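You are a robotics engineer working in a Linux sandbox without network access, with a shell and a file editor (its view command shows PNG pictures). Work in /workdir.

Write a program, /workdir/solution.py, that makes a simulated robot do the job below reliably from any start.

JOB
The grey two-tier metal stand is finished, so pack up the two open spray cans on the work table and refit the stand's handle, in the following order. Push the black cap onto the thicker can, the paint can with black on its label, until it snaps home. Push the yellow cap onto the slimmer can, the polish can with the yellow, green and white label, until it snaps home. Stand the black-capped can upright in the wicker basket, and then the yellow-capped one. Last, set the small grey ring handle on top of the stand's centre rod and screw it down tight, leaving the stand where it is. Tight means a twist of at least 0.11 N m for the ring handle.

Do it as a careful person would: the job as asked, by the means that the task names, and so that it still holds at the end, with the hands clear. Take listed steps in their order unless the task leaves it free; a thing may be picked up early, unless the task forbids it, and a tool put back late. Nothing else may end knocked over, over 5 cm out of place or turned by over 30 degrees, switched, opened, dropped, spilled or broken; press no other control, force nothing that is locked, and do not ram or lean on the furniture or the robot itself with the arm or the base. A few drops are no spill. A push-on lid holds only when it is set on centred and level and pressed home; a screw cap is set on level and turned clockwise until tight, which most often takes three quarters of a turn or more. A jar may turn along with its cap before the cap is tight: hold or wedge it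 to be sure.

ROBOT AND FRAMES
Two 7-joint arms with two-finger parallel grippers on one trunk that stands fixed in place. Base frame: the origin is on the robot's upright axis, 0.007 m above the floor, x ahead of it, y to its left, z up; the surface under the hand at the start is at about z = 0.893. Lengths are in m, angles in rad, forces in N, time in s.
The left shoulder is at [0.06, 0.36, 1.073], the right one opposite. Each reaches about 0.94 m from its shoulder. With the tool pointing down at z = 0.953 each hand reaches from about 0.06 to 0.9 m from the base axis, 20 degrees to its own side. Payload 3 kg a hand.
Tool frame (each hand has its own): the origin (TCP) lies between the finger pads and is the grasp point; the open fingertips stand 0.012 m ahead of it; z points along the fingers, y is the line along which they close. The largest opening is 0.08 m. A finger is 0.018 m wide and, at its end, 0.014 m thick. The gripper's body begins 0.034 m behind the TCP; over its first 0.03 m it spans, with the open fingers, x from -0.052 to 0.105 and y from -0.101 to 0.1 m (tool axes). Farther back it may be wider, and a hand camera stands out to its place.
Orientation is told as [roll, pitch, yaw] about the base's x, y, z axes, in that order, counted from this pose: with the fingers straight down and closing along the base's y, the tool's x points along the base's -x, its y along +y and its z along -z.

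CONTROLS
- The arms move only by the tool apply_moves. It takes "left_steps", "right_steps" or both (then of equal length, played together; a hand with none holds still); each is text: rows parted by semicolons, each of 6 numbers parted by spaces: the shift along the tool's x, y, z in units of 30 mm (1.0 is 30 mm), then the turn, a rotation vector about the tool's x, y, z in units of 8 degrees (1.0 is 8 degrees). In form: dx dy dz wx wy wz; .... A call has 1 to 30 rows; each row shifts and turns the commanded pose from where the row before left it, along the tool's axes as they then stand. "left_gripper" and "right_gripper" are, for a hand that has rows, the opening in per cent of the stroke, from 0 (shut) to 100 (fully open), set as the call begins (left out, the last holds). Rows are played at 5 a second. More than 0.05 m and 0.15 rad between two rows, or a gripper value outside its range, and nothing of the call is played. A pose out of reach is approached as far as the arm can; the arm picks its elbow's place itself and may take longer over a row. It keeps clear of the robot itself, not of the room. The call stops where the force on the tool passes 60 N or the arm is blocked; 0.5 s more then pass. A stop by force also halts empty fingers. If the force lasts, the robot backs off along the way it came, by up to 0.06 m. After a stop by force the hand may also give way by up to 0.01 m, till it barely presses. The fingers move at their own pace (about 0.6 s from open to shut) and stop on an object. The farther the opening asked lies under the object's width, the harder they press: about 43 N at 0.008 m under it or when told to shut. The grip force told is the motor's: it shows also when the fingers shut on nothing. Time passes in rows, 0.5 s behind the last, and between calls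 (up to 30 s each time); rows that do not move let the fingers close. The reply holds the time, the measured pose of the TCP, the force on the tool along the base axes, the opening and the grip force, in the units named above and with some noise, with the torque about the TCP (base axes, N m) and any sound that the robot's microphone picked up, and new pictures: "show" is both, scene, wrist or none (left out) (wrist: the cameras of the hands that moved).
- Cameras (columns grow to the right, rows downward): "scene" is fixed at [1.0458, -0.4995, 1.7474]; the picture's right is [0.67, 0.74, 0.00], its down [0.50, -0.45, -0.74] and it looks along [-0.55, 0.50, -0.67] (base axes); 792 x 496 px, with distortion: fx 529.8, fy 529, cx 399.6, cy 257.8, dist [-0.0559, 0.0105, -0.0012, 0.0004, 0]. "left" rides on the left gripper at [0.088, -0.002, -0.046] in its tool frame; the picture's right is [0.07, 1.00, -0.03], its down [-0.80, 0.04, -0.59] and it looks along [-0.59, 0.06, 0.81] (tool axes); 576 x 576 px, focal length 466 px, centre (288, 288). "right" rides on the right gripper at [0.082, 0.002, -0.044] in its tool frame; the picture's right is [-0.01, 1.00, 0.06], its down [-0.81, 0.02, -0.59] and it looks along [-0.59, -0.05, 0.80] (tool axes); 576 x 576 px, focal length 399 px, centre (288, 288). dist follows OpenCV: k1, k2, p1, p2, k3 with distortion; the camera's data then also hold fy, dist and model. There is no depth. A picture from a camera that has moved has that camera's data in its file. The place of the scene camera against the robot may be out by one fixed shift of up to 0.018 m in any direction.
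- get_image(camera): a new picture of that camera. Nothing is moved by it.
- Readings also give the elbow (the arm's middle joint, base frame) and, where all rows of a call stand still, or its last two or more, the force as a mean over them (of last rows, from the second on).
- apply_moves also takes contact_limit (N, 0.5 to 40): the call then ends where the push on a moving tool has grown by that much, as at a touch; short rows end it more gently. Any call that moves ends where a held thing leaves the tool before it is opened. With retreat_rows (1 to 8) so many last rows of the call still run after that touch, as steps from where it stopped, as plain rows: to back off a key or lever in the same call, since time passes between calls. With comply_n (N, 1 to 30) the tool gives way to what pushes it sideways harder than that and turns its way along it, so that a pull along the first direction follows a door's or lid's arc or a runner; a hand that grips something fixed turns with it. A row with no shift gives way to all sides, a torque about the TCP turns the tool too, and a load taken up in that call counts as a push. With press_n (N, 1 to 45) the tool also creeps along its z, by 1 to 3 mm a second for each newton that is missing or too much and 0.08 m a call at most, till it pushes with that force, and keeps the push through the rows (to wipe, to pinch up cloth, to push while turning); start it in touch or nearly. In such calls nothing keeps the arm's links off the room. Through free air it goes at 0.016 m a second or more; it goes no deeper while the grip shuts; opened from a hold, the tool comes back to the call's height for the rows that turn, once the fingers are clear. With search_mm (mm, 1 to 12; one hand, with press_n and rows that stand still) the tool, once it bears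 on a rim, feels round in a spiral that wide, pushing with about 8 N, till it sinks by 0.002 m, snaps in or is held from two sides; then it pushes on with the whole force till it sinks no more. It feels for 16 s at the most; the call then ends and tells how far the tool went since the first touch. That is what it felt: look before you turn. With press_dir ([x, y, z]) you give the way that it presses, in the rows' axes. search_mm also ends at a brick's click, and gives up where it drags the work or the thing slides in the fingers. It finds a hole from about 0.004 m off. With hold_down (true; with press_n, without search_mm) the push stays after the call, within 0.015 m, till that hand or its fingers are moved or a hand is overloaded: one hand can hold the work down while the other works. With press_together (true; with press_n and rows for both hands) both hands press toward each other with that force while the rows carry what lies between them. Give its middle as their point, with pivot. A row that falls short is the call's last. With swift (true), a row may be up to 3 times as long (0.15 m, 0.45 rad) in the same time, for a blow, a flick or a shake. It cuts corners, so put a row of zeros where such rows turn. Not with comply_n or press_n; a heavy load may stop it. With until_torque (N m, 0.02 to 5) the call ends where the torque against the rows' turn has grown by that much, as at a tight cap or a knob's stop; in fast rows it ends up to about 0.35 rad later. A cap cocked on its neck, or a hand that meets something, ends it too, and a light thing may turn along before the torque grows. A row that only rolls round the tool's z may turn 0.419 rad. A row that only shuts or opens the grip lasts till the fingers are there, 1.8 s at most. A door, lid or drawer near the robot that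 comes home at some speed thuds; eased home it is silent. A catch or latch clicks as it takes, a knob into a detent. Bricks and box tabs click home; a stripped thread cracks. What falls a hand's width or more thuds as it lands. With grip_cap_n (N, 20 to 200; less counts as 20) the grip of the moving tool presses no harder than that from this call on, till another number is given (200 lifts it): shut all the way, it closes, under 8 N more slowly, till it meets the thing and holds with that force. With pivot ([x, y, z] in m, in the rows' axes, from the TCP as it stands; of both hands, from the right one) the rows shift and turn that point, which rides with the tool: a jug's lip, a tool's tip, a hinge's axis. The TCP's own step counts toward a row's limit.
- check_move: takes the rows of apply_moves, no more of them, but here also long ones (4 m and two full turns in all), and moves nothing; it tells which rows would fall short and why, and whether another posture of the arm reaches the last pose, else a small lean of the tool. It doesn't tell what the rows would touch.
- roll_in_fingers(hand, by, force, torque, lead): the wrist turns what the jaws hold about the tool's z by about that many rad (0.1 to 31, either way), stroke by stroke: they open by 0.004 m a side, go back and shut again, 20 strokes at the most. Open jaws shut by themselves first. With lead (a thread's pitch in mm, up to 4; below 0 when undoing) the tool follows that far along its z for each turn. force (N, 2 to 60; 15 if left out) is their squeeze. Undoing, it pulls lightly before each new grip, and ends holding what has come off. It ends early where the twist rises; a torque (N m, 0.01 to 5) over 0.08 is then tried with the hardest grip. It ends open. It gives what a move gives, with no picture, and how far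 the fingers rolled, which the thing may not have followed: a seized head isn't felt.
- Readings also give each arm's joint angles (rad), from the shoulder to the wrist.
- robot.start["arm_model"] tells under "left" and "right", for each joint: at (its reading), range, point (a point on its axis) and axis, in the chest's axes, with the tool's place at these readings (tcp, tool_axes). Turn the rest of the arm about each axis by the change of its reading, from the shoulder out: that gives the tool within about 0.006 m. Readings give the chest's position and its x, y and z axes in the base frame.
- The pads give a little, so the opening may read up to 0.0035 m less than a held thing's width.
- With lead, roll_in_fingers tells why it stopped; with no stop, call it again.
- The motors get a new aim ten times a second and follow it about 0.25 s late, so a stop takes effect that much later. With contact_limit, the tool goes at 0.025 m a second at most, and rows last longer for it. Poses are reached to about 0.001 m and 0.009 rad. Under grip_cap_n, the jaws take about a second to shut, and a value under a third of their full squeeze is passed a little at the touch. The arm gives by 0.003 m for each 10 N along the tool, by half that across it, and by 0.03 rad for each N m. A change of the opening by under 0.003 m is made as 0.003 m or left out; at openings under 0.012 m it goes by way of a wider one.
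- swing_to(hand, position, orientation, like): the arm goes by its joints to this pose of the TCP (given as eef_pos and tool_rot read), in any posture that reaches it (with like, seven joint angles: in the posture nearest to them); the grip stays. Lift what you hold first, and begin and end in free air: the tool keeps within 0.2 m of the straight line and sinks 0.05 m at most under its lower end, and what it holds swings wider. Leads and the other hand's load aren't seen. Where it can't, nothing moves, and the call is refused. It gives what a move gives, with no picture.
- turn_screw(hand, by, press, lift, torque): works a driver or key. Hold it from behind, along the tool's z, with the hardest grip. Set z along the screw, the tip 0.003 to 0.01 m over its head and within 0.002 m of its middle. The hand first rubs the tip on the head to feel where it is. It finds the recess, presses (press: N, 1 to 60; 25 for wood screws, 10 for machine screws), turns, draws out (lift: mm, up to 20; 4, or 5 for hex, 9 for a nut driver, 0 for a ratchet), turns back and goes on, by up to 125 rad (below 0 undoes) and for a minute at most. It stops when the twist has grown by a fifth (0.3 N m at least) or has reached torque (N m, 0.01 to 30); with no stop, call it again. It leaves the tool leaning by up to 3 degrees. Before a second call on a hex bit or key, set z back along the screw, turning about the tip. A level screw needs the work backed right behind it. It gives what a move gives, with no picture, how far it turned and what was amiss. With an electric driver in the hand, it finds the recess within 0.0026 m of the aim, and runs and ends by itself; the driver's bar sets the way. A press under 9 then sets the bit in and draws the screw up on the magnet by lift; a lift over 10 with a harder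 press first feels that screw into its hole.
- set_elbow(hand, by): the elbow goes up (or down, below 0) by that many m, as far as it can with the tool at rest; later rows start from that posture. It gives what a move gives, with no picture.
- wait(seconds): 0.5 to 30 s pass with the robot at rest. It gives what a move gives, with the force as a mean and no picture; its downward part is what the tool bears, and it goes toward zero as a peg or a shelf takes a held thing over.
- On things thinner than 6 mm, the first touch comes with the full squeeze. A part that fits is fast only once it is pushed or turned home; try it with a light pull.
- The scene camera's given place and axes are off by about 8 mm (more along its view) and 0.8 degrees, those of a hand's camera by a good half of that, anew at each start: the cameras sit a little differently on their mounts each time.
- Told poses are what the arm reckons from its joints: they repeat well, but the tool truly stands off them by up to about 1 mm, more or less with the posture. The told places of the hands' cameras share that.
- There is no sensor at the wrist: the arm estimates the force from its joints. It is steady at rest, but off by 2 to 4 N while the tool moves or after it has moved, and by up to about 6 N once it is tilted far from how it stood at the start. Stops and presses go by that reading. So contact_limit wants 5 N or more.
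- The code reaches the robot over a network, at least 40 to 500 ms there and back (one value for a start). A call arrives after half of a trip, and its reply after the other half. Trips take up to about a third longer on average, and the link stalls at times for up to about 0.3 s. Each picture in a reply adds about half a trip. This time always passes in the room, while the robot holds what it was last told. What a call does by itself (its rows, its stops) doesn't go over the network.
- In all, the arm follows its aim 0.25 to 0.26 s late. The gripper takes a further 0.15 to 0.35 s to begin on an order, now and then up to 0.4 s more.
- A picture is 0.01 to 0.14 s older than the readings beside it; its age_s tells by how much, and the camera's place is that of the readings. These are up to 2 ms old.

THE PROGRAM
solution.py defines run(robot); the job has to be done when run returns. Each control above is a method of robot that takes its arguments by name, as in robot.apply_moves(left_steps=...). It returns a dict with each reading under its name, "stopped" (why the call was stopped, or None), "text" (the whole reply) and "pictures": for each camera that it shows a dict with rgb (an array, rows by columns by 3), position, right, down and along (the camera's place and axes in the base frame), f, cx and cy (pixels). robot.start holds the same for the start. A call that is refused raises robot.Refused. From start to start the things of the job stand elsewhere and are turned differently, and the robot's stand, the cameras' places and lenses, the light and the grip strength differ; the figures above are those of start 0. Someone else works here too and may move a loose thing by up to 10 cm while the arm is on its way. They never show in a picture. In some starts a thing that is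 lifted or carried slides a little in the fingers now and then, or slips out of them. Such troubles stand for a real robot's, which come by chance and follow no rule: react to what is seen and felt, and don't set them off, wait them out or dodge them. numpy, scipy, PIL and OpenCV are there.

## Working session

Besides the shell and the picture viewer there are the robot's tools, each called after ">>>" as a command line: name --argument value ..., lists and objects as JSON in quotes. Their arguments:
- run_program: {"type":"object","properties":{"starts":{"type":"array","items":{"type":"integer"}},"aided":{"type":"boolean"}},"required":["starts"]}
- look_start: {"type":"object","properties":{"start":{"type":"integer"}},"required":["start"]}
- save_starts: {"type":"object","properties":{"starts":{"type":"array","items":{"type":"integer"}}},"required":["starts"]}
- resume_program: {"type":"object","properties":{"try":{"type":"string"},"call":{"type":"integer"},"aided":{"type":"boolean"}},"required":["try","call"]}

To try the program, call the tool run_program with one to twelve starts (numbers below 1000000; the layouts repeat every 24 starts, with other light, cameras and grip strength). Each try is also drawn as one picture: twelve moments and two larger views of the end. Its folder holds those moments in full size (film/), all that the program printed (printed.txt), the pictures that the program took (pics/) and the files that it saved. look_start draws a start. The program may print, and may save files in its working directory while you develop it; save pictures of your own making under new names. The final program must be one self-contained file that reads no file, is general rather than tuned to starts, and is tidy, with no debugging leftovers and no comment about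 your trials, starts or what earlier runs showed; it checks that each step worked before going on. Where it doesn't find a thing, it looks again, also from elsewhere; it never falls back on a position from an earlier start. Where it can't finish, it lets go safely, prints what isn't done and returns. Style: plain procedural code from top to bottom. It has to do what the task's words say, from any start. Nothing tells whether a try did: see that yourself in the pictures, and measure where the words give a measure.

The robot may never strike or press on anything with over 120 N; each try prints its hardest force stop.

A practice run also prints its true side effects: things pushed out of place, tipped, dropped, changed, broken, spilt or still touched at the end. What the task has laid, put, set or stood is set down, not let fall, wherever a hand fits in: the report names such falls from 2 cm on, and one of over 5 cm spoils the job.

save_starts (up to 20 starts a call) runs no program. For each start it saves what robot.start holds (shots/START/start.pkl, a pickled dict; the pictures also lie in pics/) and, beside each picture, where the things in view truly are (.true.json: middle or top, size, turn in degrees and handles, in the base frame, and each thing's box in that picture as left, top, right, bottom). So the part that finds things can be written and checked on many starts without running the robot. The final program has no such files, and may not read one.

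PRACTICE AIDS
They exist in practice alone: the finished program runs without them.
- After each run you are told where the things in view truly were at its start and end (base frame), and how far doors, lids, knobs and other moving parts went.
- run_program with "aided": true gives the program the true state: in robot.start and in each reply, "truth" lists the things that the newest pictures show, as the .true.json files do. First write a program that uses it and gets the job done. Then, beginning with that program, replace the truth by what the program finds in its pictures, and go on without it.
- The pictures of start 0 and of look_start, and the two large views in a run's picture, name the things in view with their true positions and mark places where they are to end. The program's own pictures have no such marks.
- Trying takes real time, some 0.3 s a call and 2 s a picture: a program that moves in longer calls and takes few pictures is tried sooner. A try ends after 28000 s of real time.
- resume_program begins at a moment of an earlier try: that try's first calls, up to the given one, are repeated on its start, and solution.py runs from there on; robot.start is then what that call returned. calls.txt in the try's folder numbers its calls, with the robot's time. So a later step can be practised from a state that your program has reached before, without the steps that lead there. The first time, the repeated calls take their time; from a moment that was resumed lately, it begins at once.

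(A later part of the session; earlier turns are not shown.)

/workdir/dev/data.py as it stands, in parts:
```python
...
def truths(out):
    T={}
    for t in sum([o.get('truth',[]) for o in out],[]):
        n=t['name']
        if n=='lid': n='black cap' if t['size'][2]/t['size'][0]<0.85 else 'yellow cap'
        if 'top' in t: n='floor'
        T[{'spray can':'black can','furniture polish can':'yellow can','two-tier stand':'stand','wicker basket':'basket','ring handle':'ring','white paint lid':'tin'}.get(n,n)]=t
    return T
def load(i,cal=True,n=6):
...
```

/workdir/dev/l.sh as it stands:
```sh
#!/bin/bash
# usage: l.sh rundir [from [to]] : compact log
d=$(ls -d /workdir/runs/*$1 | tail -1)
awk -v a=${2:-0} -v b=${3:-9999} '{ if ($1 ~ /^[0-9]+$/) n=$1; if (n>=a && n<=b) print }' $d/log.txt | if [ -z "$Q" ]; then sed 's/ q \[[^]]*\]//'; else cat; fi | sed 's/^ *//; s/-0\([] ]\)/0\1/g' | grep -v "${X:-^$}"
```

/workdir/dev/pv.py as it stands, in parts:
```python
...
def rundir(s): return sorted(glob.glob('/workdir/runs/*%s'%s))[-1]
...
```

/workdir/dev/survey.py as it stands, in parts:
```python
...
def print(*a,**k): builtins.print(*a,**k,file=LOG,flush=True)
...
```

```bash
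cd /workdir && X='go<travel\|look<\|let_go<\|park\|check_load' dev/l.sh 024_start47 | cut -c1-170 | sed 's/ Tz[-0-9.]*//' | sed -n '8,75p'; X='go<travel\|look<' dev/l.sh 024_start47 140 | cut -c1-190
```

```text
remember: tin [807 235 904] m0.88 s1.007 err[-0.7 0.6 -48.5] tilt 0.0/0 
remember: yellow can [624 134 904] m0.80 s0.983 err[0.2 0.3 -0.5] tilt 0.0/0 
remember: black can [833 -74 904] m0.77 s1.035 err[-0.0 -0.2 -0.2] tilt 0.0/0 
remember: yellow cap [449 52 904] m0.96 s0.983 err[0.7 -0.5 -0.8] tilt 0.0/0 
remember: black cap [515 -83 904] m0.90 s1.035  
remember: ring [441 215 910] m0.90 s1.000  
take black cap r c0.7 t-30 r c0.7 t-30
remember: black cap [515 -84 904] m1.00 s1.035 err[0.5 0.4 -0.9] tilt 0.0/0 
11 t60 go<take<take r [547 -71 1002] [0 30 19] F [1 -2 1] w80.2
12 t63 go<take<take r [514 -83 941] [0 30 19] F [1 -3 2] w80.2
13 t65 set_fingers<take<take r [514 -84 941] [0 30 19] F [0 -1 1] w67.3
14 t66 go<take<take r [514 -84 956] [0 30 19] F [0 -2 -1] w67.3
measure_load:  [-18.0 0.0 30.8] sup [0.54 0.91] | black cap [834 -76 1128] m-1.00 s1.035 err[-0.2 0.2 0.6] tilt 1.0/1 
remember: black can [833 -74 904] m0.92 s1.035 err[0.5 0.0 -0.2] tilt 0.0/0 
21 t82 go<set_cap_on<cap_can r [833 -75 1136] [-1 30 170] F [-1 0 0] w67.3
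22 t84 touch_down<set_cap_on<cap_can r [833 -73 1108] [0 30 170] F [0 -1 1] w67.3
23 t87 touch_down<set_cap_on<cap_can r [833 -74 1095] [0 30 170] F [0 0 1] w67.3 STOP 10 (right hand): touch
remember: black capped can [833 -74 904] m0.92 s1.035 err[0.5 0.0 -0.2] tilt 0.0/0 
remember: black capped can [833 -73 904] m1.00 s1.035 err[-0.0 1.0 -0.2] tilt 0.0/0 
29 t94 set_fingers<snap_cap<cap_can r [794 -67 1164] [0 30 170] F [0 0 -1] w0.0
32 t100 touch_down<snap_cap<cap_can r [833 -73 1139] [1 -30 39] F [1 1 0] w0.0
33 t103 touch_down<snap_cap<cap_can r [833 -73 1128] [0 -30 39] F [-1 0 1] w0.0 STOP 10 (right hand): touch
34 t106 press<snap_cap<cap_can r [833 -74 1126] [-1 -32 40] F [2 2 45] w0.0 heard: snap
35 t109 snap_cap<cap_can r [835 -73 1136] [0 -30 39] F [-2 -1 -3] w0.0
36 t110 set_fingers<snap_cap<cap_can r [835 -73 1136] [0 -30 39] F [-1 -1 -2] w80.2
take yellow cap l c0.2 t0 l c0.2 t-0
remember: yellow cap [449 53 904] m1.00 s0.983 err[0.5 -0.3 -0.8] tilt 0.0/0 
42 t120 go<take<take l [448 53 998] [0 0 -81] F [0 0 0] w80.2
43 t124 go<take<take l [450 53 928] [0 0 -81] F [-1 0 1] w80.2
44 t126 set_fingers<take<take l [450 53 928] [0 0 -81] F [0 0 0] w51.3
45 t127 go<take<take l [448 53 942] [0 0 -81] F [0 0 -1] w51.3
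measure_load:  [0.4 0.0 21.8] sup [0.67 0.6 ] | yellow cap [625 135 1139] m-1.00 s0.983 err[-0.3 0.5 0.9] tilt 1.4/0 
remember: yellow can [625 135 904] m0.91 s0.983 err[0.5 0.7 -0.5] tilt 0.0/0 
51 t138 go<set_cap_on<cap_can l [625 135 1132] [0 0 -60] F [-1 0 0] w51.3
52 t140 touch_down<set_cap_on<cap_can l [624 135 1104] [0 0 -60] F [0 0 0] w56.2
53 t143 touch_down<set_cap_on<cap_can l [624 135 1092] [0 0 -60] F [0 0 0] w56.2 STOP 9 (left hand): touch
remember: yellow capped can [625 135 904] m0.91 s0.983 err[0.5 0.7 -0.5] tilt 0.0/0 
remember: yellow capped can [624 135 904] m0.94 s0.983 err[0.1 -0.1 -0.5] tilt 0.0/0 
59 t151 set_fingers<snap_cap<cap_can l [624 135 1172] [0 0 -60] F [0 0 0] w0.0
62 t153 touch_down<snap_cap<cap_can l [624 135 1145] [0 0 -65] F [0 1 1] w0.0
63 t156 touch_down<snap_cap<cap_can l [624 135 1133] [0 0 -65] F [0 -1 1] w0.0 STOP 9 (left hand): touch
64 t159 press<snap_cap<cap_can l [625 135 1132] [1 -1 -65] F [-7 2 46] w0.0 heard: snap
65 t161 snap_cap<cap_can l [626 134 1153] [0 0 -65] F [0 0 -1] w0.0
66 t162 set_fingers<snap_cap<cap_can l [626 134 1153] [0 0 -65] F [0 0 -1] w79.8
remember: basket [672 -494 920] m1.00 s0.950 err[0.1 -1.6 -1.9] tilt 5.4/6 
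take black capped can r c2.1 t-82 r c2.4 t-82
remember: black capped can [835 -74 904] m0.57 s1.035 err[0.8 -0.8 -0.2] tilt 0.0/0 
86 t202 go<take<take r [764 -49 1055] [0 82 161] F [-3 -2 1] w80.2
87 t206 go<take<take r [830 -73 1047] [0 82 161] F [-2 -1 -1] w80.2
88 t207 set_fingers<take<take r [829 -72 1047] [0 82 161] F [0 -3 1] w67.6
89 t208 go<take<take r [829 -72 1060] [-1 82 160] F [-2 -3 -6] w67.6
measure_load: USED [-141.6 0.0 29.6] sup [0.73] | black capped can [652 -403 1018] m-1.00 s1.035 err[-1.5 1.3 -3.2] tilt 4.2/5 
97 t233 touch_down<pack_can r [663 -395 1079] [-17 76 -90] F [-3 0 -5] w67.6
98 t236 touch_down<pack_can r [663 -396 1063] [-15 76 -88] F [-2 1 -3] w67.6 STOP 11 (right hand): touch
remember: black capped can [655 -404 918] m-1.00 s1.035 err[0.1 2.7 -103.2] tilt 5.2/5 
remember: black capped can [655 -404 918] m-1.00 s1.035 err[0.4 3.0 -103.3] tilt 5.4/5 
remember: black capped can [654 -402 918] m0.87 s1.035 err[-1.6 3.3 -2.3] tilt 5.4/7 
remember: basket [671 -494 923] m1.00 s0.937 err[-0.5 -1.9 -0.9] tilt 6.9/7 
take yellow capped can r c2.1 t-70 r c2.2 t-70
remember: yellow capped can [624 135 904] m0.98 s0.983 err[0.2 -0.2 -0.5] tilt 0.0/0 
123 t286 go<take<take r [561 165 1082] [0 70 154] F [-3 -2 0] w79.4
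124 t290 go<take<take r [619 138 1057] [0 70 155] F [-4 -4 1] w79.4
125 t291 set_fingers<take<take r [619 138 1058] [0 70 154] F [-4 -4 1] w56.2
126 t292 go<take<take r [619 137 1071] [1 70 155] F [-3 -3 -4] w56.2
measure_load:  [-142.6 0.0 57.2] sup [0.75] | yellow capped can [656 -554 1035] m-1.00 s0.983 err[-0.1 -1.6 -2.0] tilt 6.4/7 
133 t318 touch_down<pack_can r [662 -540 1105] [-3 63 -91] F [-1 0 -3] w56.2
134 t321 touch_down<pack_can r [662 -540 1091] [-4 63 -91] F [-1 1 -4] w56.2 STOP 10 (right hand): touch
remember: yellow capped can [658 -552 937] m-1.00 s0.983 err[1.4 1.5 -100.6] tilt 6.9/7 
remember: ring [441 215 910] m0.88 s1.000 err[0.7 -0.4 -0.8] tilt 95.0/95 
146 t345 go<take<take r [408 232 988] [0 0 -28] F [-1 0 1] Tz-0.07 w36.1
147 t348 go<take<take r [408 233 918] [0 0 -28] F [0 -1 4] Tz-0.14 w36.1
148 t350 set_fingers<take<take r [408 233 918] [0 0 -28] F [0 0 3] Tz-0.13 w14.4
149 t351 go<take<take r [409 233 932] [0 0 -28] F [1 -2 -2] Tz-0.14 w14.4
152 t358 set_fingers<hand_over<fit_ring l [340 414 1404] [0 0 0] F [-1 0 -1] Tz0.06 w39.5
measure_ring: USED [-43.4 -3.0 7.4] sup [0.75] | ring [433 -14 1130] m-1.00 s1.000 err[2.2 4.2 3.3] tilt 49.9/50 (1.0s)
157 t370 go<hand_over<fit_ring l [435 34 1169] [50 -1 180] F [1 0 1] Tz-0.05 w39.5
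158 t372 go<hand_over<fit_ring l [434 4 1144] [50 -1 180] F [2 0 1] Tz-0.22 w39.5
159 t373 set_fingers<hand_over<fit_ring l [434 4 1144] [50 -1 180] F [2 0 1] Tz-0.28 w5.3
160 t374 set_fingers<let_go<hand_over r [431 -50 1105] [0 -45 90] F [-2 1 0] Tz-0.27 w36.5
161 t376 let_go<hand_over<fit_ring r [431 -65 1119] [0 -45 90] F [-1 1 -3] Tz-0.35 w36.5
162 t378 let_go<hand_over<fit_ring r [431 -120 1175] [0 -45 90] F [0 0 -2] Tz-0.19 w36.5
measure_ring: USED [0.7 0.6 22.9] sup [0.51 0.31] | ring [434 -14 1130] m-1.00 s1.000 err[3.3 3.8 3.5] tilt 48.2/49 (1.1s)
measure_ring: USED [-2.8 0.1 27.8] sup [0.5 0.5] | ring [567 421 1262] m-1.00 s1.000 err[-0.1 -0.0 -0.2] tilt 3.0/1 (1.1s)
remember: stand [563 418 904] m0.89 s1.000 err[0.3 -0.6 -0.8] tilt 0.0/0 
170 t396 go<set_ring_on<fit_ring l [561 414 1284] [0 -3 64] F [-1 0 0] Tz0.17 w5.3
171 t398 touch_down<set_ring_on<fit_ring l [561 416 1277] [0 -3 64] F [0 0 0] Tz0.28 w5.3 STOP 6 (left hand): touch
172 t399 check_load<touch_down<set_ring_on l [561 415 1277] [0 -3 64] F [0 2 1] Tz0.28 w5.3
174 t402 press<screw_ring<fit_ring l [561 415 1277] [0 -3 64] F [3 2 15] Tz0.26 w5.3
175 t408 roll<screw_ring<fit_ring l [565 421 1276] [0 -3 -116] F [-3 1 14] Tz-0.08 w5.3
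176 t410 press<screw_ring<fit_ring l [565 421 1276] [-1 -3 -116] F [-3 0 1] Tz-0.06 w5.3
177 t412 set_fingers<screw_ring<fit_ring l [566 421 1276] [-1 -3 -116] F [0 0 0] Tz-0.03 w80.2
178 t417 roll<screw_ring<fit_ring l [560 416 1276] [0 -3 64] F [1 -1 0] Tz0.10 w80.2
179 t419 set_fingers<screw_ring<fit_ring l [561 417 1276] [0 -3 64] F [2 -1 -1] Tz0.10 w5.3
180 t420 press<screw_ring<fit_ring l [561 417 1276] [-1 -3 64] F [0 0 15] Tz0.08 w5.3
181 t427 roll<screw_ring<fit_ring l [565 422 1275] [-1 -3 -116] F [-4 3 15] Tz0.07 w5.3
182 t428 press<screw_ring<fit_ring l [565 422 1275] [-1 -3 -116] F [-2 2 2] Tz0.08 w5.3
183 t430 set_fingers<screw_ring<fit_ring l [566 421 1274] [-1 -3 -116] F [-1 0 0] Tz0.07 w79.8
184 t435 roll<screw_ring<fit_ring l [561 417 1274] [-1 -3 64] F [-1 -1 -1] Tz-0.01 w79.8
185 t437 set_fingers<screw_ring<fit_ring l [561 416 1274] [-1 -3 64] F [1 -1 -1] Tz-0.03 w5.3
186 t439 press<screw_ring<fit_ring l [560 416 1274] [-2 -3 64] F [3 -2 14] Tz-0.03 w5.3
187 t448 roll<screw_ring<fit_ring l [566 423 1273] [-2 -3 -116] F [2 4 14] Tz0.11 w5.3
188 t450 press<screw_ring<fit_ring l [566 422 1273] [-3 -3 -116] F [1 1 1] Tz0.12 w5.3
189 t452 set_fingers<screw_ring<fit_ring l [566 421 1272] [-3 -3 -116] F [-1 0 -1] Tz0.14 w80.2
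190 t457 roll<screw_ring<fit_ring l [560 416 1273] [-3 -2 64] F [-1 0 -1] Tz0.11 w80.2
191 t458 set_fingers<screw_ring<fit_ring l [560 416 1272] [-3 -3 64] F [1 -2 0] Tz0.10 w5.3
192 t460 press<screw_ring<fit_ring l [560 416 1272] [-3 -3 64] F [2 -2 14] Tz0.13 w5.3
193 t466 roll<screw_ring<fit_ring l [566 425 1272] [-4 -3 -116] F [-2 3 16] Tz0.19 w5.3
194 t468 press<screw_ring<fit_ring l [566 424 1272] [-4 -3 -116] F [-3 1 2] Tz0.10 w5.3
195 t470 set_fingers<screw_ring<fit_ring l [566 423 1271] [-4 -3 -116] F [0 0 0] Tz0.01 w79.8
196 t475 roll<screw_ring<fit_ring l [560 415 1272] [-4 -3 64] F [-2 -1 -1] Tz0.15 w79.8
197 t477 set_fingers<screw_ring<fit_ring l [561 415 1272] [-4 -3 64] F [-1 -1 -1] Tz0.09 w5.3
198 t478 press<screw_ring<fit_ring l [561 415 1272] [-4 -3 64] F [-1 -1 14] Tz0.04 w5.3
199 t479 roll<screw_ring<fit_ring l [560 415 1272] [-5 -3 59] F [0 0 1] Tz0.13 w5.3 STOP 3 (left hand): the torque grew by the amount asked
200 t481 roll<screw_ring<fit_ring l [561 416 1272] [-5 -3 55] F [-1 0 0] Tz0.12 w5.3 STOP 4 (left hand): the torque grew by the amount asked
201 t483 press<screw_ring<fit_ring l [560 416 1272] [-5 -3 55] F [0 0 2] Tz0.12 w5.3
202 t484 set_fingers<let_go<screw_ring l [561 416 1272] [-5 -3 55] F [0 0 -1] Tz0.13 w79.8
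203 t486 let_go<screw_ring<fit_ring l [559 416 1291] [-5 -3 55] F [-1 0 -1] Tz0.07 w79.8
204 t487 let_go<screw_ring<fit_ring l [557 416 1301] [-5 -3 55] F [-1 -1 0] Tz0.08 w79.8
cpu 53
```

View /workdir/runs/024_start47/film.png

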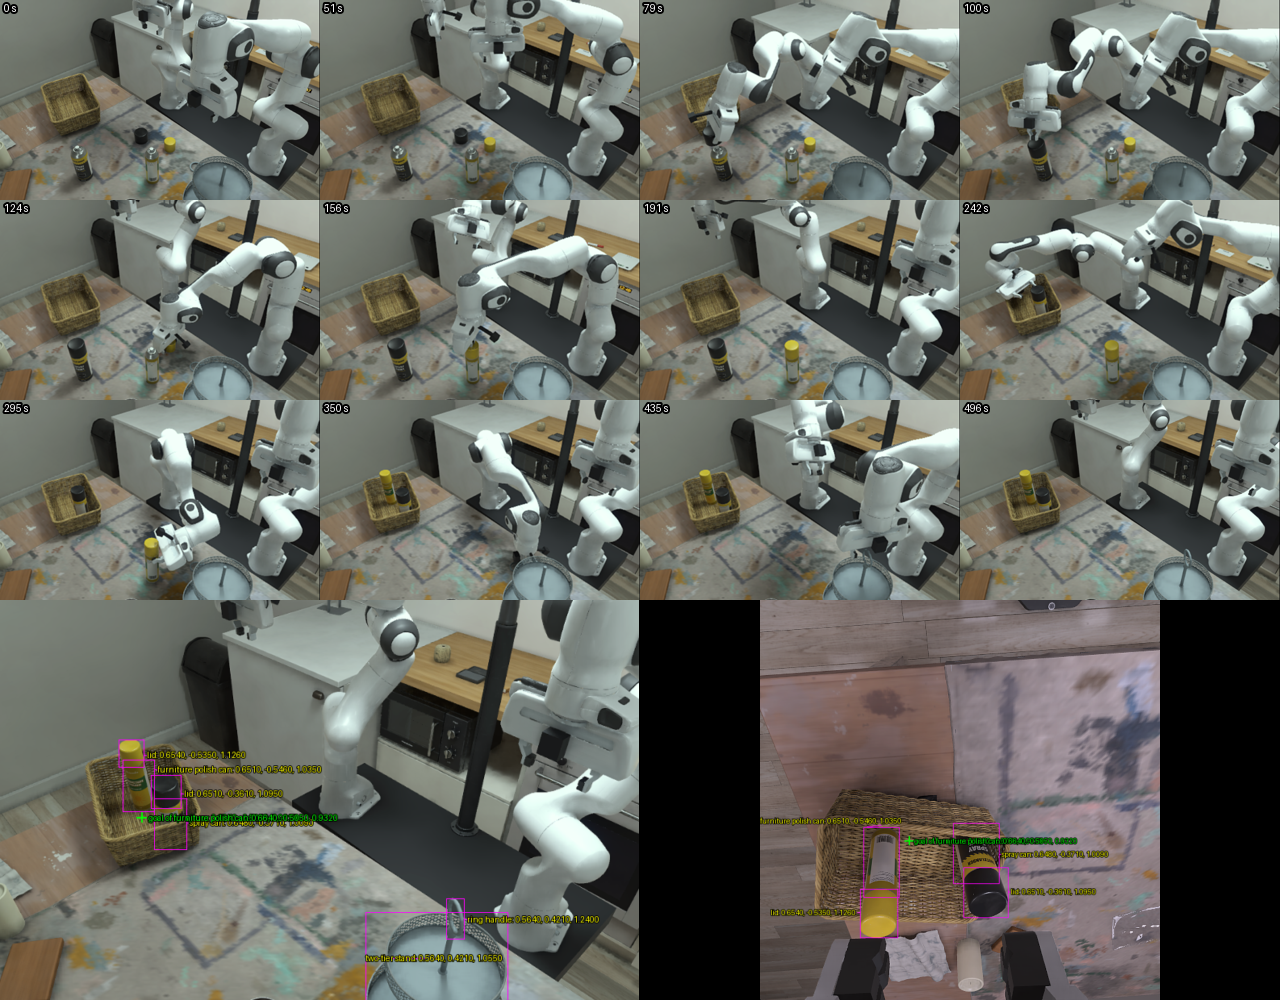

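```bash
cd /workdir && dev/l.sh 024_start44 9 | cut -c1-220; echo; X='go<travel\|look<\|let_go<\|park\|check_load' dev/l.sh 024_start38 9| cut -c1-170 | sed 's/ Tz[-0-9.]*//'; echo;  X='go<travel\|look<\|let_go<\|park\|check_load' dev/l.sh 024_start6 140| cut -c1-170 | sed 's/ Tz[-0-9.]*//'; cat > dev/tr.py <<'EOF'
# usage: tr.py run name... : the true poses at each picture
from pv import *
last=None
for f in sorted(glob.glob(rundir(sys.argv[1])+'/p*.pkl')):
    r=pickle.load(open(f,'rb'))['reading']; T=truths([r])
    s=' | '.join('%s %s y%s t%s'%(n,np.round(1e3*np.array(T[n].get('centre',T[n].get('top')))).astype(int),T[n].get('yaw'),T[n].get('tilt')) for n in sys.argv[2:] if n in T)
    if s and s!=last: print(f[-7:-4],'t%.0f'%r['t'],s); last=s
EOF
cd dev; python3 tr.py 024_start47 floor 'black can' | tail -14
```

```text
9 t61 go<travel<take r [503 -75 1000] [0 30 120] F [-2 0 1] Tz0.19 w80.1
10 t62 look<take<take r [503 -75 1001] [0 30 120] F [-2 0 1] Tz0.20 w80.1
remember: black cap [523 -111 891] m1.00 s1.026 err[0.0 0.1 1.1] tilt 0.0/0 
11 t63 go<take<take r [506 -79 987] [0 30 119] F [-4 0 1] Tz0.34 w80.1
12 t67 go<take<take r [522 -110 927] [0 30 118] F [-4 1 1] Tz0.26 w80.1
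13 t69 set_fingers<take<take r [522 -110 927] [0 30 118] F [-4 0 1] Tz0.27 w66.6
14 t70 go<take<take r [523 -110 940] [0 30 119] F [-2 0 -2] Tz0.15 w66.6
16 t72 go<travel<hover r [535 -79 1031] [0 30 119] F [-2 -1 -2] Tz0.14 w13.5 STOP 5 (right hand): the held thing left the tool
17 t73 check_load<go<travel r [535 -79 1031] [0 30 119] F [-2 0 -1] Tz0.20 w0.0
ERROR the black cap slipped out of the fingers
cpu 40

remember: black cap [544 -181 897] m0.93 s0.993 err[-0.8 1.3 0.6] tilt 0.0/0 
11 t63 go<take<take r [607 -182 969] [0 60 0] F [-1 -1 -1] w80.0
12 t67 go<take<take r [546 -182 934] [0 60 -1] F [0 -1 -1] w80.0
13 t69 set_fingers<take<take r [546 -182 934] [0 60 -1] F [0 -1 -1] w64.5
14 t70 go<take<take r [546 -182 948] [0 60 -1] F [0 -2 -1] w64.5
measure_load: USED [-34.8 0.0 17.7] sup [0.64 1.  ] | black cap [970 -248 1112] m-1.00 s0.993 err[-0.2 0.9 -1.6] tilt 6.3/0 
remember: black can [976 -251 897] m0.80 s0.993 err[3.7 -3.0 -0.3] tilt 0.0/0 
21 t89 go<set_cap_on<cap_can r [974 -251 1125] [0 66 160] F [-1 0 2] w64.5
22 t91 touch_down<set_cap_on<cap_can r [974 -251 1096] [-1 66 159] F [-2 1 2] w64.5
23 t94 touch_down<set_cap_on<cap_can r [974 -254 1084] [0 66 160] F [-2 0 3] w64.5 STOP 9 (right hand): touch
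remember: black capped can [976 -251 897] m0.80 s0.993 err[3.7 -3.0 -0.3] tilt 0.0/0 
remember: black capped can [978 -254 897] m0.74 s0.993 err[0.2 1.5 -0.3] tilt 0.0/0 
29 t102 set_fingers<snap_cap<cap_can r [905 -226 1116] [1 67 160] F [-2 0 1] w0.0
32 t106 touch_down<snap_cap<cap_can r [972 -253 1121] [0 60 160] F [-2 0 1] w0.0
33 t108 touch_down<snap_cap<cap_can r [972 -252 1104] [0 60 161] F [-3 -1 5] w0.0
34 t111 snap_cap<cap_can r [972 -253 1146] [0 60 161] F [-1 0 2] w0.0
35 t113 set_fingers<snap_cap<cap_can r [972 -253 1146] [0 60 161] F [-1 1 2] w80.0
take yellow cap l c0.6 t-30 l c0.6 t-30
in_reach: NO 
in_reach: NO 
in_reach: NO 
in_reach: NO 
in_reach: NO 
in_reach: NO 
in_reach: NO 
in_reach: NO 
in_reach: NO 
in_reach: NO 
remember: yellow cap [600 5 897] m1.00 s1.010 err[0.7 0.2 -0.4] tilt 0.0/0 
52 t130 go<take<take l [594 40 990] [0 -30 -81] F [0 0 0] w80.0
53 t134 go<take<take l [600 6 929] [0 -30 -81] F [1 0 1] w80.0
54 t135 set_fingers<take<take l [600 6 929] [0 -30 -80] F [0 -1 0] w51.7
55 t137 go<take<take l [600 6 944] [0 -30 -81] F [0 -1 -2] w51.7
in_reach: NO 
in_reach: NO 
in_reach: NO 
in_reach: NO 
in_reach: NO 
in_reach: NO 
in_reach: NO 
in_reach: NO 
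in_reach: NO 
in_reach: NO 
in_reach: NO 
ERROR the left hand finds no free way
cpu 45

140 t311 touch_down<pack_can r [673 -357 1079] [0 71 66] F [-2 2 -3] w60.5 STOP 9 (right hand): touch
remember: yellow capped can [674 -353 915] m-1.00 s1.058 err[0.9 0.5 -100.2] tilt 2.8/4 
remember: yellow capped can [674 -353 915] m-1.00 s1.058 err[2.8 5.0 -100.1] tilt 0.2/4 
remember: yellow capped can [675 -349 915] m0.81 s1.058 err[-0.1 3.3 1.9] tilt 0.2/0 
take ring r c0.3 t0 r c0.4 t0
remember: ring [475 186 910] m0.90 s1.000 err[-2.0 2.7 -0.1] tilt 95.0/95 
151 t329 go<take<take r [501 182 988] [0 0 83] F [0 -1 -1] w24.5
152 t332 go<take<take r [500 182 918] [0 0 83] F [1 0 0] w24.5
153 t333 set_fingers<take<take r [501 182 918] [0 0 83] F [1 0 0] w6.5
154 t334 go<take<take r [501 182 932] [0 0 83] F [1 0 -2] w6.5
157 t342 touch_down<set_down<lay_ring_ready r [553 119 918] [0 0 -150] F [0 0 0] w6.5 STOP 10 (right hand): touch
remember: ring [563 99 910] m-1.00 s1.000 err[91.4 -94.2 -0.2] tilt 94.9/95 
remember: ring [563 100 910] m-1.00 s1.000 err[90.5 -93.5 -0.1] tilt 95.0/95 
remember: ring [561 99 910] m0.83 s1.000 err[-2.1 0.9 -0.1] tilt 95.0/95 
take ring r c0.3 t0
163 t349 set_fingers<take<take r [552 119 998] [0 0 -150] F [1 1 0] w80.0
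remember: ring [562 101 910] m0.85 s1.000 err[-1.4 2.3 -0.1] tilt 95.0/95 
167 t356 go<take<take r [562 61 988] [0 0 87] F [1 -1 0] w36.5
168 t360 go<take<take r [562 62 917] [0 0 87] F [0 0 1] w36.5
169 t361 set_fingers<take<take r [562 62 917] [0 0 87] F [1 0 0] w14.3
170 t362 go<take<take r [561 62 932] [0 0 87] F [0 0 0] w14.3
173 t367 set_fingers<hand_over<fit_ring l [340 414 1406] [0 0 0] F [2 0 0] w40.0
measure_ring: USED [-40.5 -3.3 7.8] sup [0.65 0.03] | ring [434 -16 1128] m-1.00 s1.000 err[2.8 4.3 2.4] tilt 49.7/50 (1.0s)
178 t378 go<hand_over<fit_ring l [434 32 1169] [50 1 179] F [2 -1 1] w40.0
179 t381 go<hand_over<fit_ring l [433 1 1143] [49 1 179] F [2 0 0] w40.0
180 t382 set_fingers<hand_over<fit_ring l [433 1 1143] [49 1 179] F [2 0 0] w5.3
measure_ring: USED [-3.7 -0.3 24.9] sup [0.44 0.62] | ring [430 -17 1126] m-1.00 s1.000 err[-0.8 2.7 1.0] tilt 50.5/50 (1.2s)
measure_ring: USED [4.9 0.0 24.6] sup [0.28 0.57] | ring [444 376 1264] m-1.00 s1.000 err[-4.6 -8.9 3.4] tilt 25.9/1 (1.2s)
remember: stand [446 379 905] m0.92 s1.000 err[1.1 -0.5 -0.1] tilt 0.0/0 
191 t410 go<set_ring_on<fit_ring l [443 374 1281] [0 -26 60] F [-1 2 -2] w5.3
192 t412 touch_down<set_ring_on<fit_ring l [443 374 1267] [0 -26 60] F [-3 2 -2] w5.3
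ERROR the ring missed the rod
cpu 54
001 t2 floor [ 672 -492  930] y77.0 tNone | black can [833 -74 997] y140.0 t0
041 t119 floor [ 672 -492  930] y77.0 tNone | black can [834 -73 997] y140.0 t0
096 t229 floor [ 672 -492  930] y77.0 tNone | black can [ 659 -400 1114] y-94.0 t5
103 t242 floor [ 672 -491  931] y77.0 tNone | black can [ 660 -398 1013] y-94.0 t7
139 t327 floor [ 670 -494  931] y77.0 tNone | black can [ 661 -364 1009] y-94.0 t7
145 t343 floor [ 665 -503  931] y75.0 tNone | black can [ 650 -370 1009] y-96.0 t7
156 t367 floor [ 664 -505  932] y74.0 tNone | black can [ 648 -371 1009] y-97.0 t7
```

```bash
cd /workdir && Q=1 dev/l.sh 024_start47 127 145 | cut -c1-170; cd dev; python3 tr.py 024_start47 'black can' 'yellow can' | tail -12; python3 pv.py 024_start47 3 0.8 132 139 024_start6 185 190
```

```text
128 t301 go<travel<hover r [688 -216 1225] [-22 -29 56] F [-1 1 -4] Tz-0.32 w56.2 q [2 -1 1 20 1 6 -7]
129 t308 go<travel<hover r [661 -541 1190] [-3 63 -91] F [-2 0 -6] Tz-0.26 w56.2 q [-4 6 -3 11 11 21 11]
131 t313 go<travel<point_camera l [482 -92 1393] [18 -30 -88] F [0 -1 -1] Tz-0.07 w79.8 q [11 -1 -2 16 1 11 -6]
132 t314 look<pack_can l [482 -92 1393] [18 -30 -88] F [0 -1 -1] Tz-0.07 w79.8 q [11 -1 -2 16 1 11 -6]
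measure_load:  [-142.6 0.0 57.2] sup [0.75] | yellow capped can [656 -554 1035] m-1.00 s0.983 err[-0.1 -1.6 -2.0] tilt 6.4/7 
133 t318 touch_down<pack_can r [662 -540 1105] [-3 63 -91] F [-1 0 -3] Tz-0.29 w56.2 q [-3 6 -3 13 10 20 9]
134 t321 touch_down<pack_can r [662 -540 1091] [-4 63 -91] F [-1 1 -4] Tz-0.41 w56.2 q [-3 6 -3 13 10 20 9] STOP 10 (right hand): touch
135 t322 check_load<touch_down<pack_can r [662 -540 1091] [-3 63 -91] F [-1 1 -4] Tz-0.41 w56.2 q [-3 6 -3 13 10 20 9]
remember: yellow capped can [658 -552 937] m-1.00 s0.983 err[1.4 1.5 -100.6] tilt 6.9/7 
136 t323 set_fingers<let_go<pack_can r [662 -540 1091] [-3 63 -91] F [-1 0 -1] Tz-0.37 w80.2 q [-3 6 -3 13 10 20 9]
137 t325 let_go<pack_can r [663 -557 1099] [-3 63 -91] F [-1 2 -2] Tz-0.29 w80.2 q [-4 7 -3 12 10 21 9]
138 t326 let_go<pack_can r [665 -611 1127] [-3 63 -91] F [-1 1 -2] Tz-0.32 w80.2 q [-5 9 -3 8 11 22 11]
remember: yellow capped can [658 -552 937] m-1.00 s0.983 err[1.0 1.5 -100.6] tilt 6.9/7 
139 t327 look<pack_can r [665 -611 1127] [-3 63 -91] F [-2 1 -2] Tz-0.44 w80.2 q [-5 9 -3 8 11 22 11]
remember: yellow capped can [659 -552 937] m0.85 s0.983 err[1.5 0.7 -1.6] tilt 6.9/7 
take ring r c0.9 t0
141 t332 go<travel<park l [340 415 1404] [0 0 0] F [0 0 0] Tz0.03 w79.8 q [6 -7 -3 18 -2 20 2]
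143 t339 go<travel<take r [483 -300 1116] [0 0 -28] F [0 -2 1] Tz-0.04 w80.2 q [0 -4 1 24 0 12 6]
144 t342 go<travel<take r [408 234 1002] [0 0 -28] F [0 -1 0] Tz-0.02 w80.2 q [6 6 5 16 -3 11 17]
145 t343 look<take<take r [407 234 1003] [0 0 -28] F [1 -1 -1] Tz-0.09 w80.2 q [6 5 5 16 -3 11 17]
remember: ring [441 215 910] m0.88 s1.000 err[0.7 -0.4 -0.8] tilt 95.0/95 
001 t2 black can [833 -74 997] y140.0 t0 | yellow can [ 624  134 1002] y23.0 t0
041 t119 black can [834 -73 997] y140.0 t0 | yellow can [ 624  134 1002] y23.0 t0
058 t149 black can [834 -73 997] y140.0 t0 | yellow can [ 624  135 1002] y23.0 t0
096 t229 black can [ 659 -400 1114] y-94.0 t5 | yellow can [ 624  135 1002] y23.0 t0
103 t242 black can [ 660 -398 1013] y-94.0 t7 | yellow can [ 624  135 1002] y23.0 t0
132 t314 black can [ 660 -398 1013] y-94.0 t7 | yellow can [ 659 -542 1134] y141.0 t7
139 t327 black can [ 661 -364 1009] y-94.0 t7 | yellow can [ 659 -541 1035] y140.0 t7
145 t343 black can [ 650 -370 1009] y-96.0 t7 | yellow can [ 653 -545 1035] y137.0 t7
156 t367 black can [ 648 -371 1009] y-97.0 t7 | yellow can [ 651 -546 1035] y136.0 t7Traceback (most recent call last):
  File "/workdir/dev/pv.py", line 18, in <module>
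    for h,v in restore(d,int(n)).items():
               ~~~~~~~^^^^^^^^^^
  File "/workdir/dev/pv.py", line 4, in restore
    p=pickle.load(open('%s/p%03d.pkl'%(d,n),'rb')); WORLD.update(p['world']); STATE.update(p['state'],reading=p['reading'])
                  ~~~~^^^^^^^^^^^^^^^^^^^^^^^^^^^
FileNotFoundError: [Errno 2] No such file or directory: '/workdir/runs/024_start6/p185.pkl'
```

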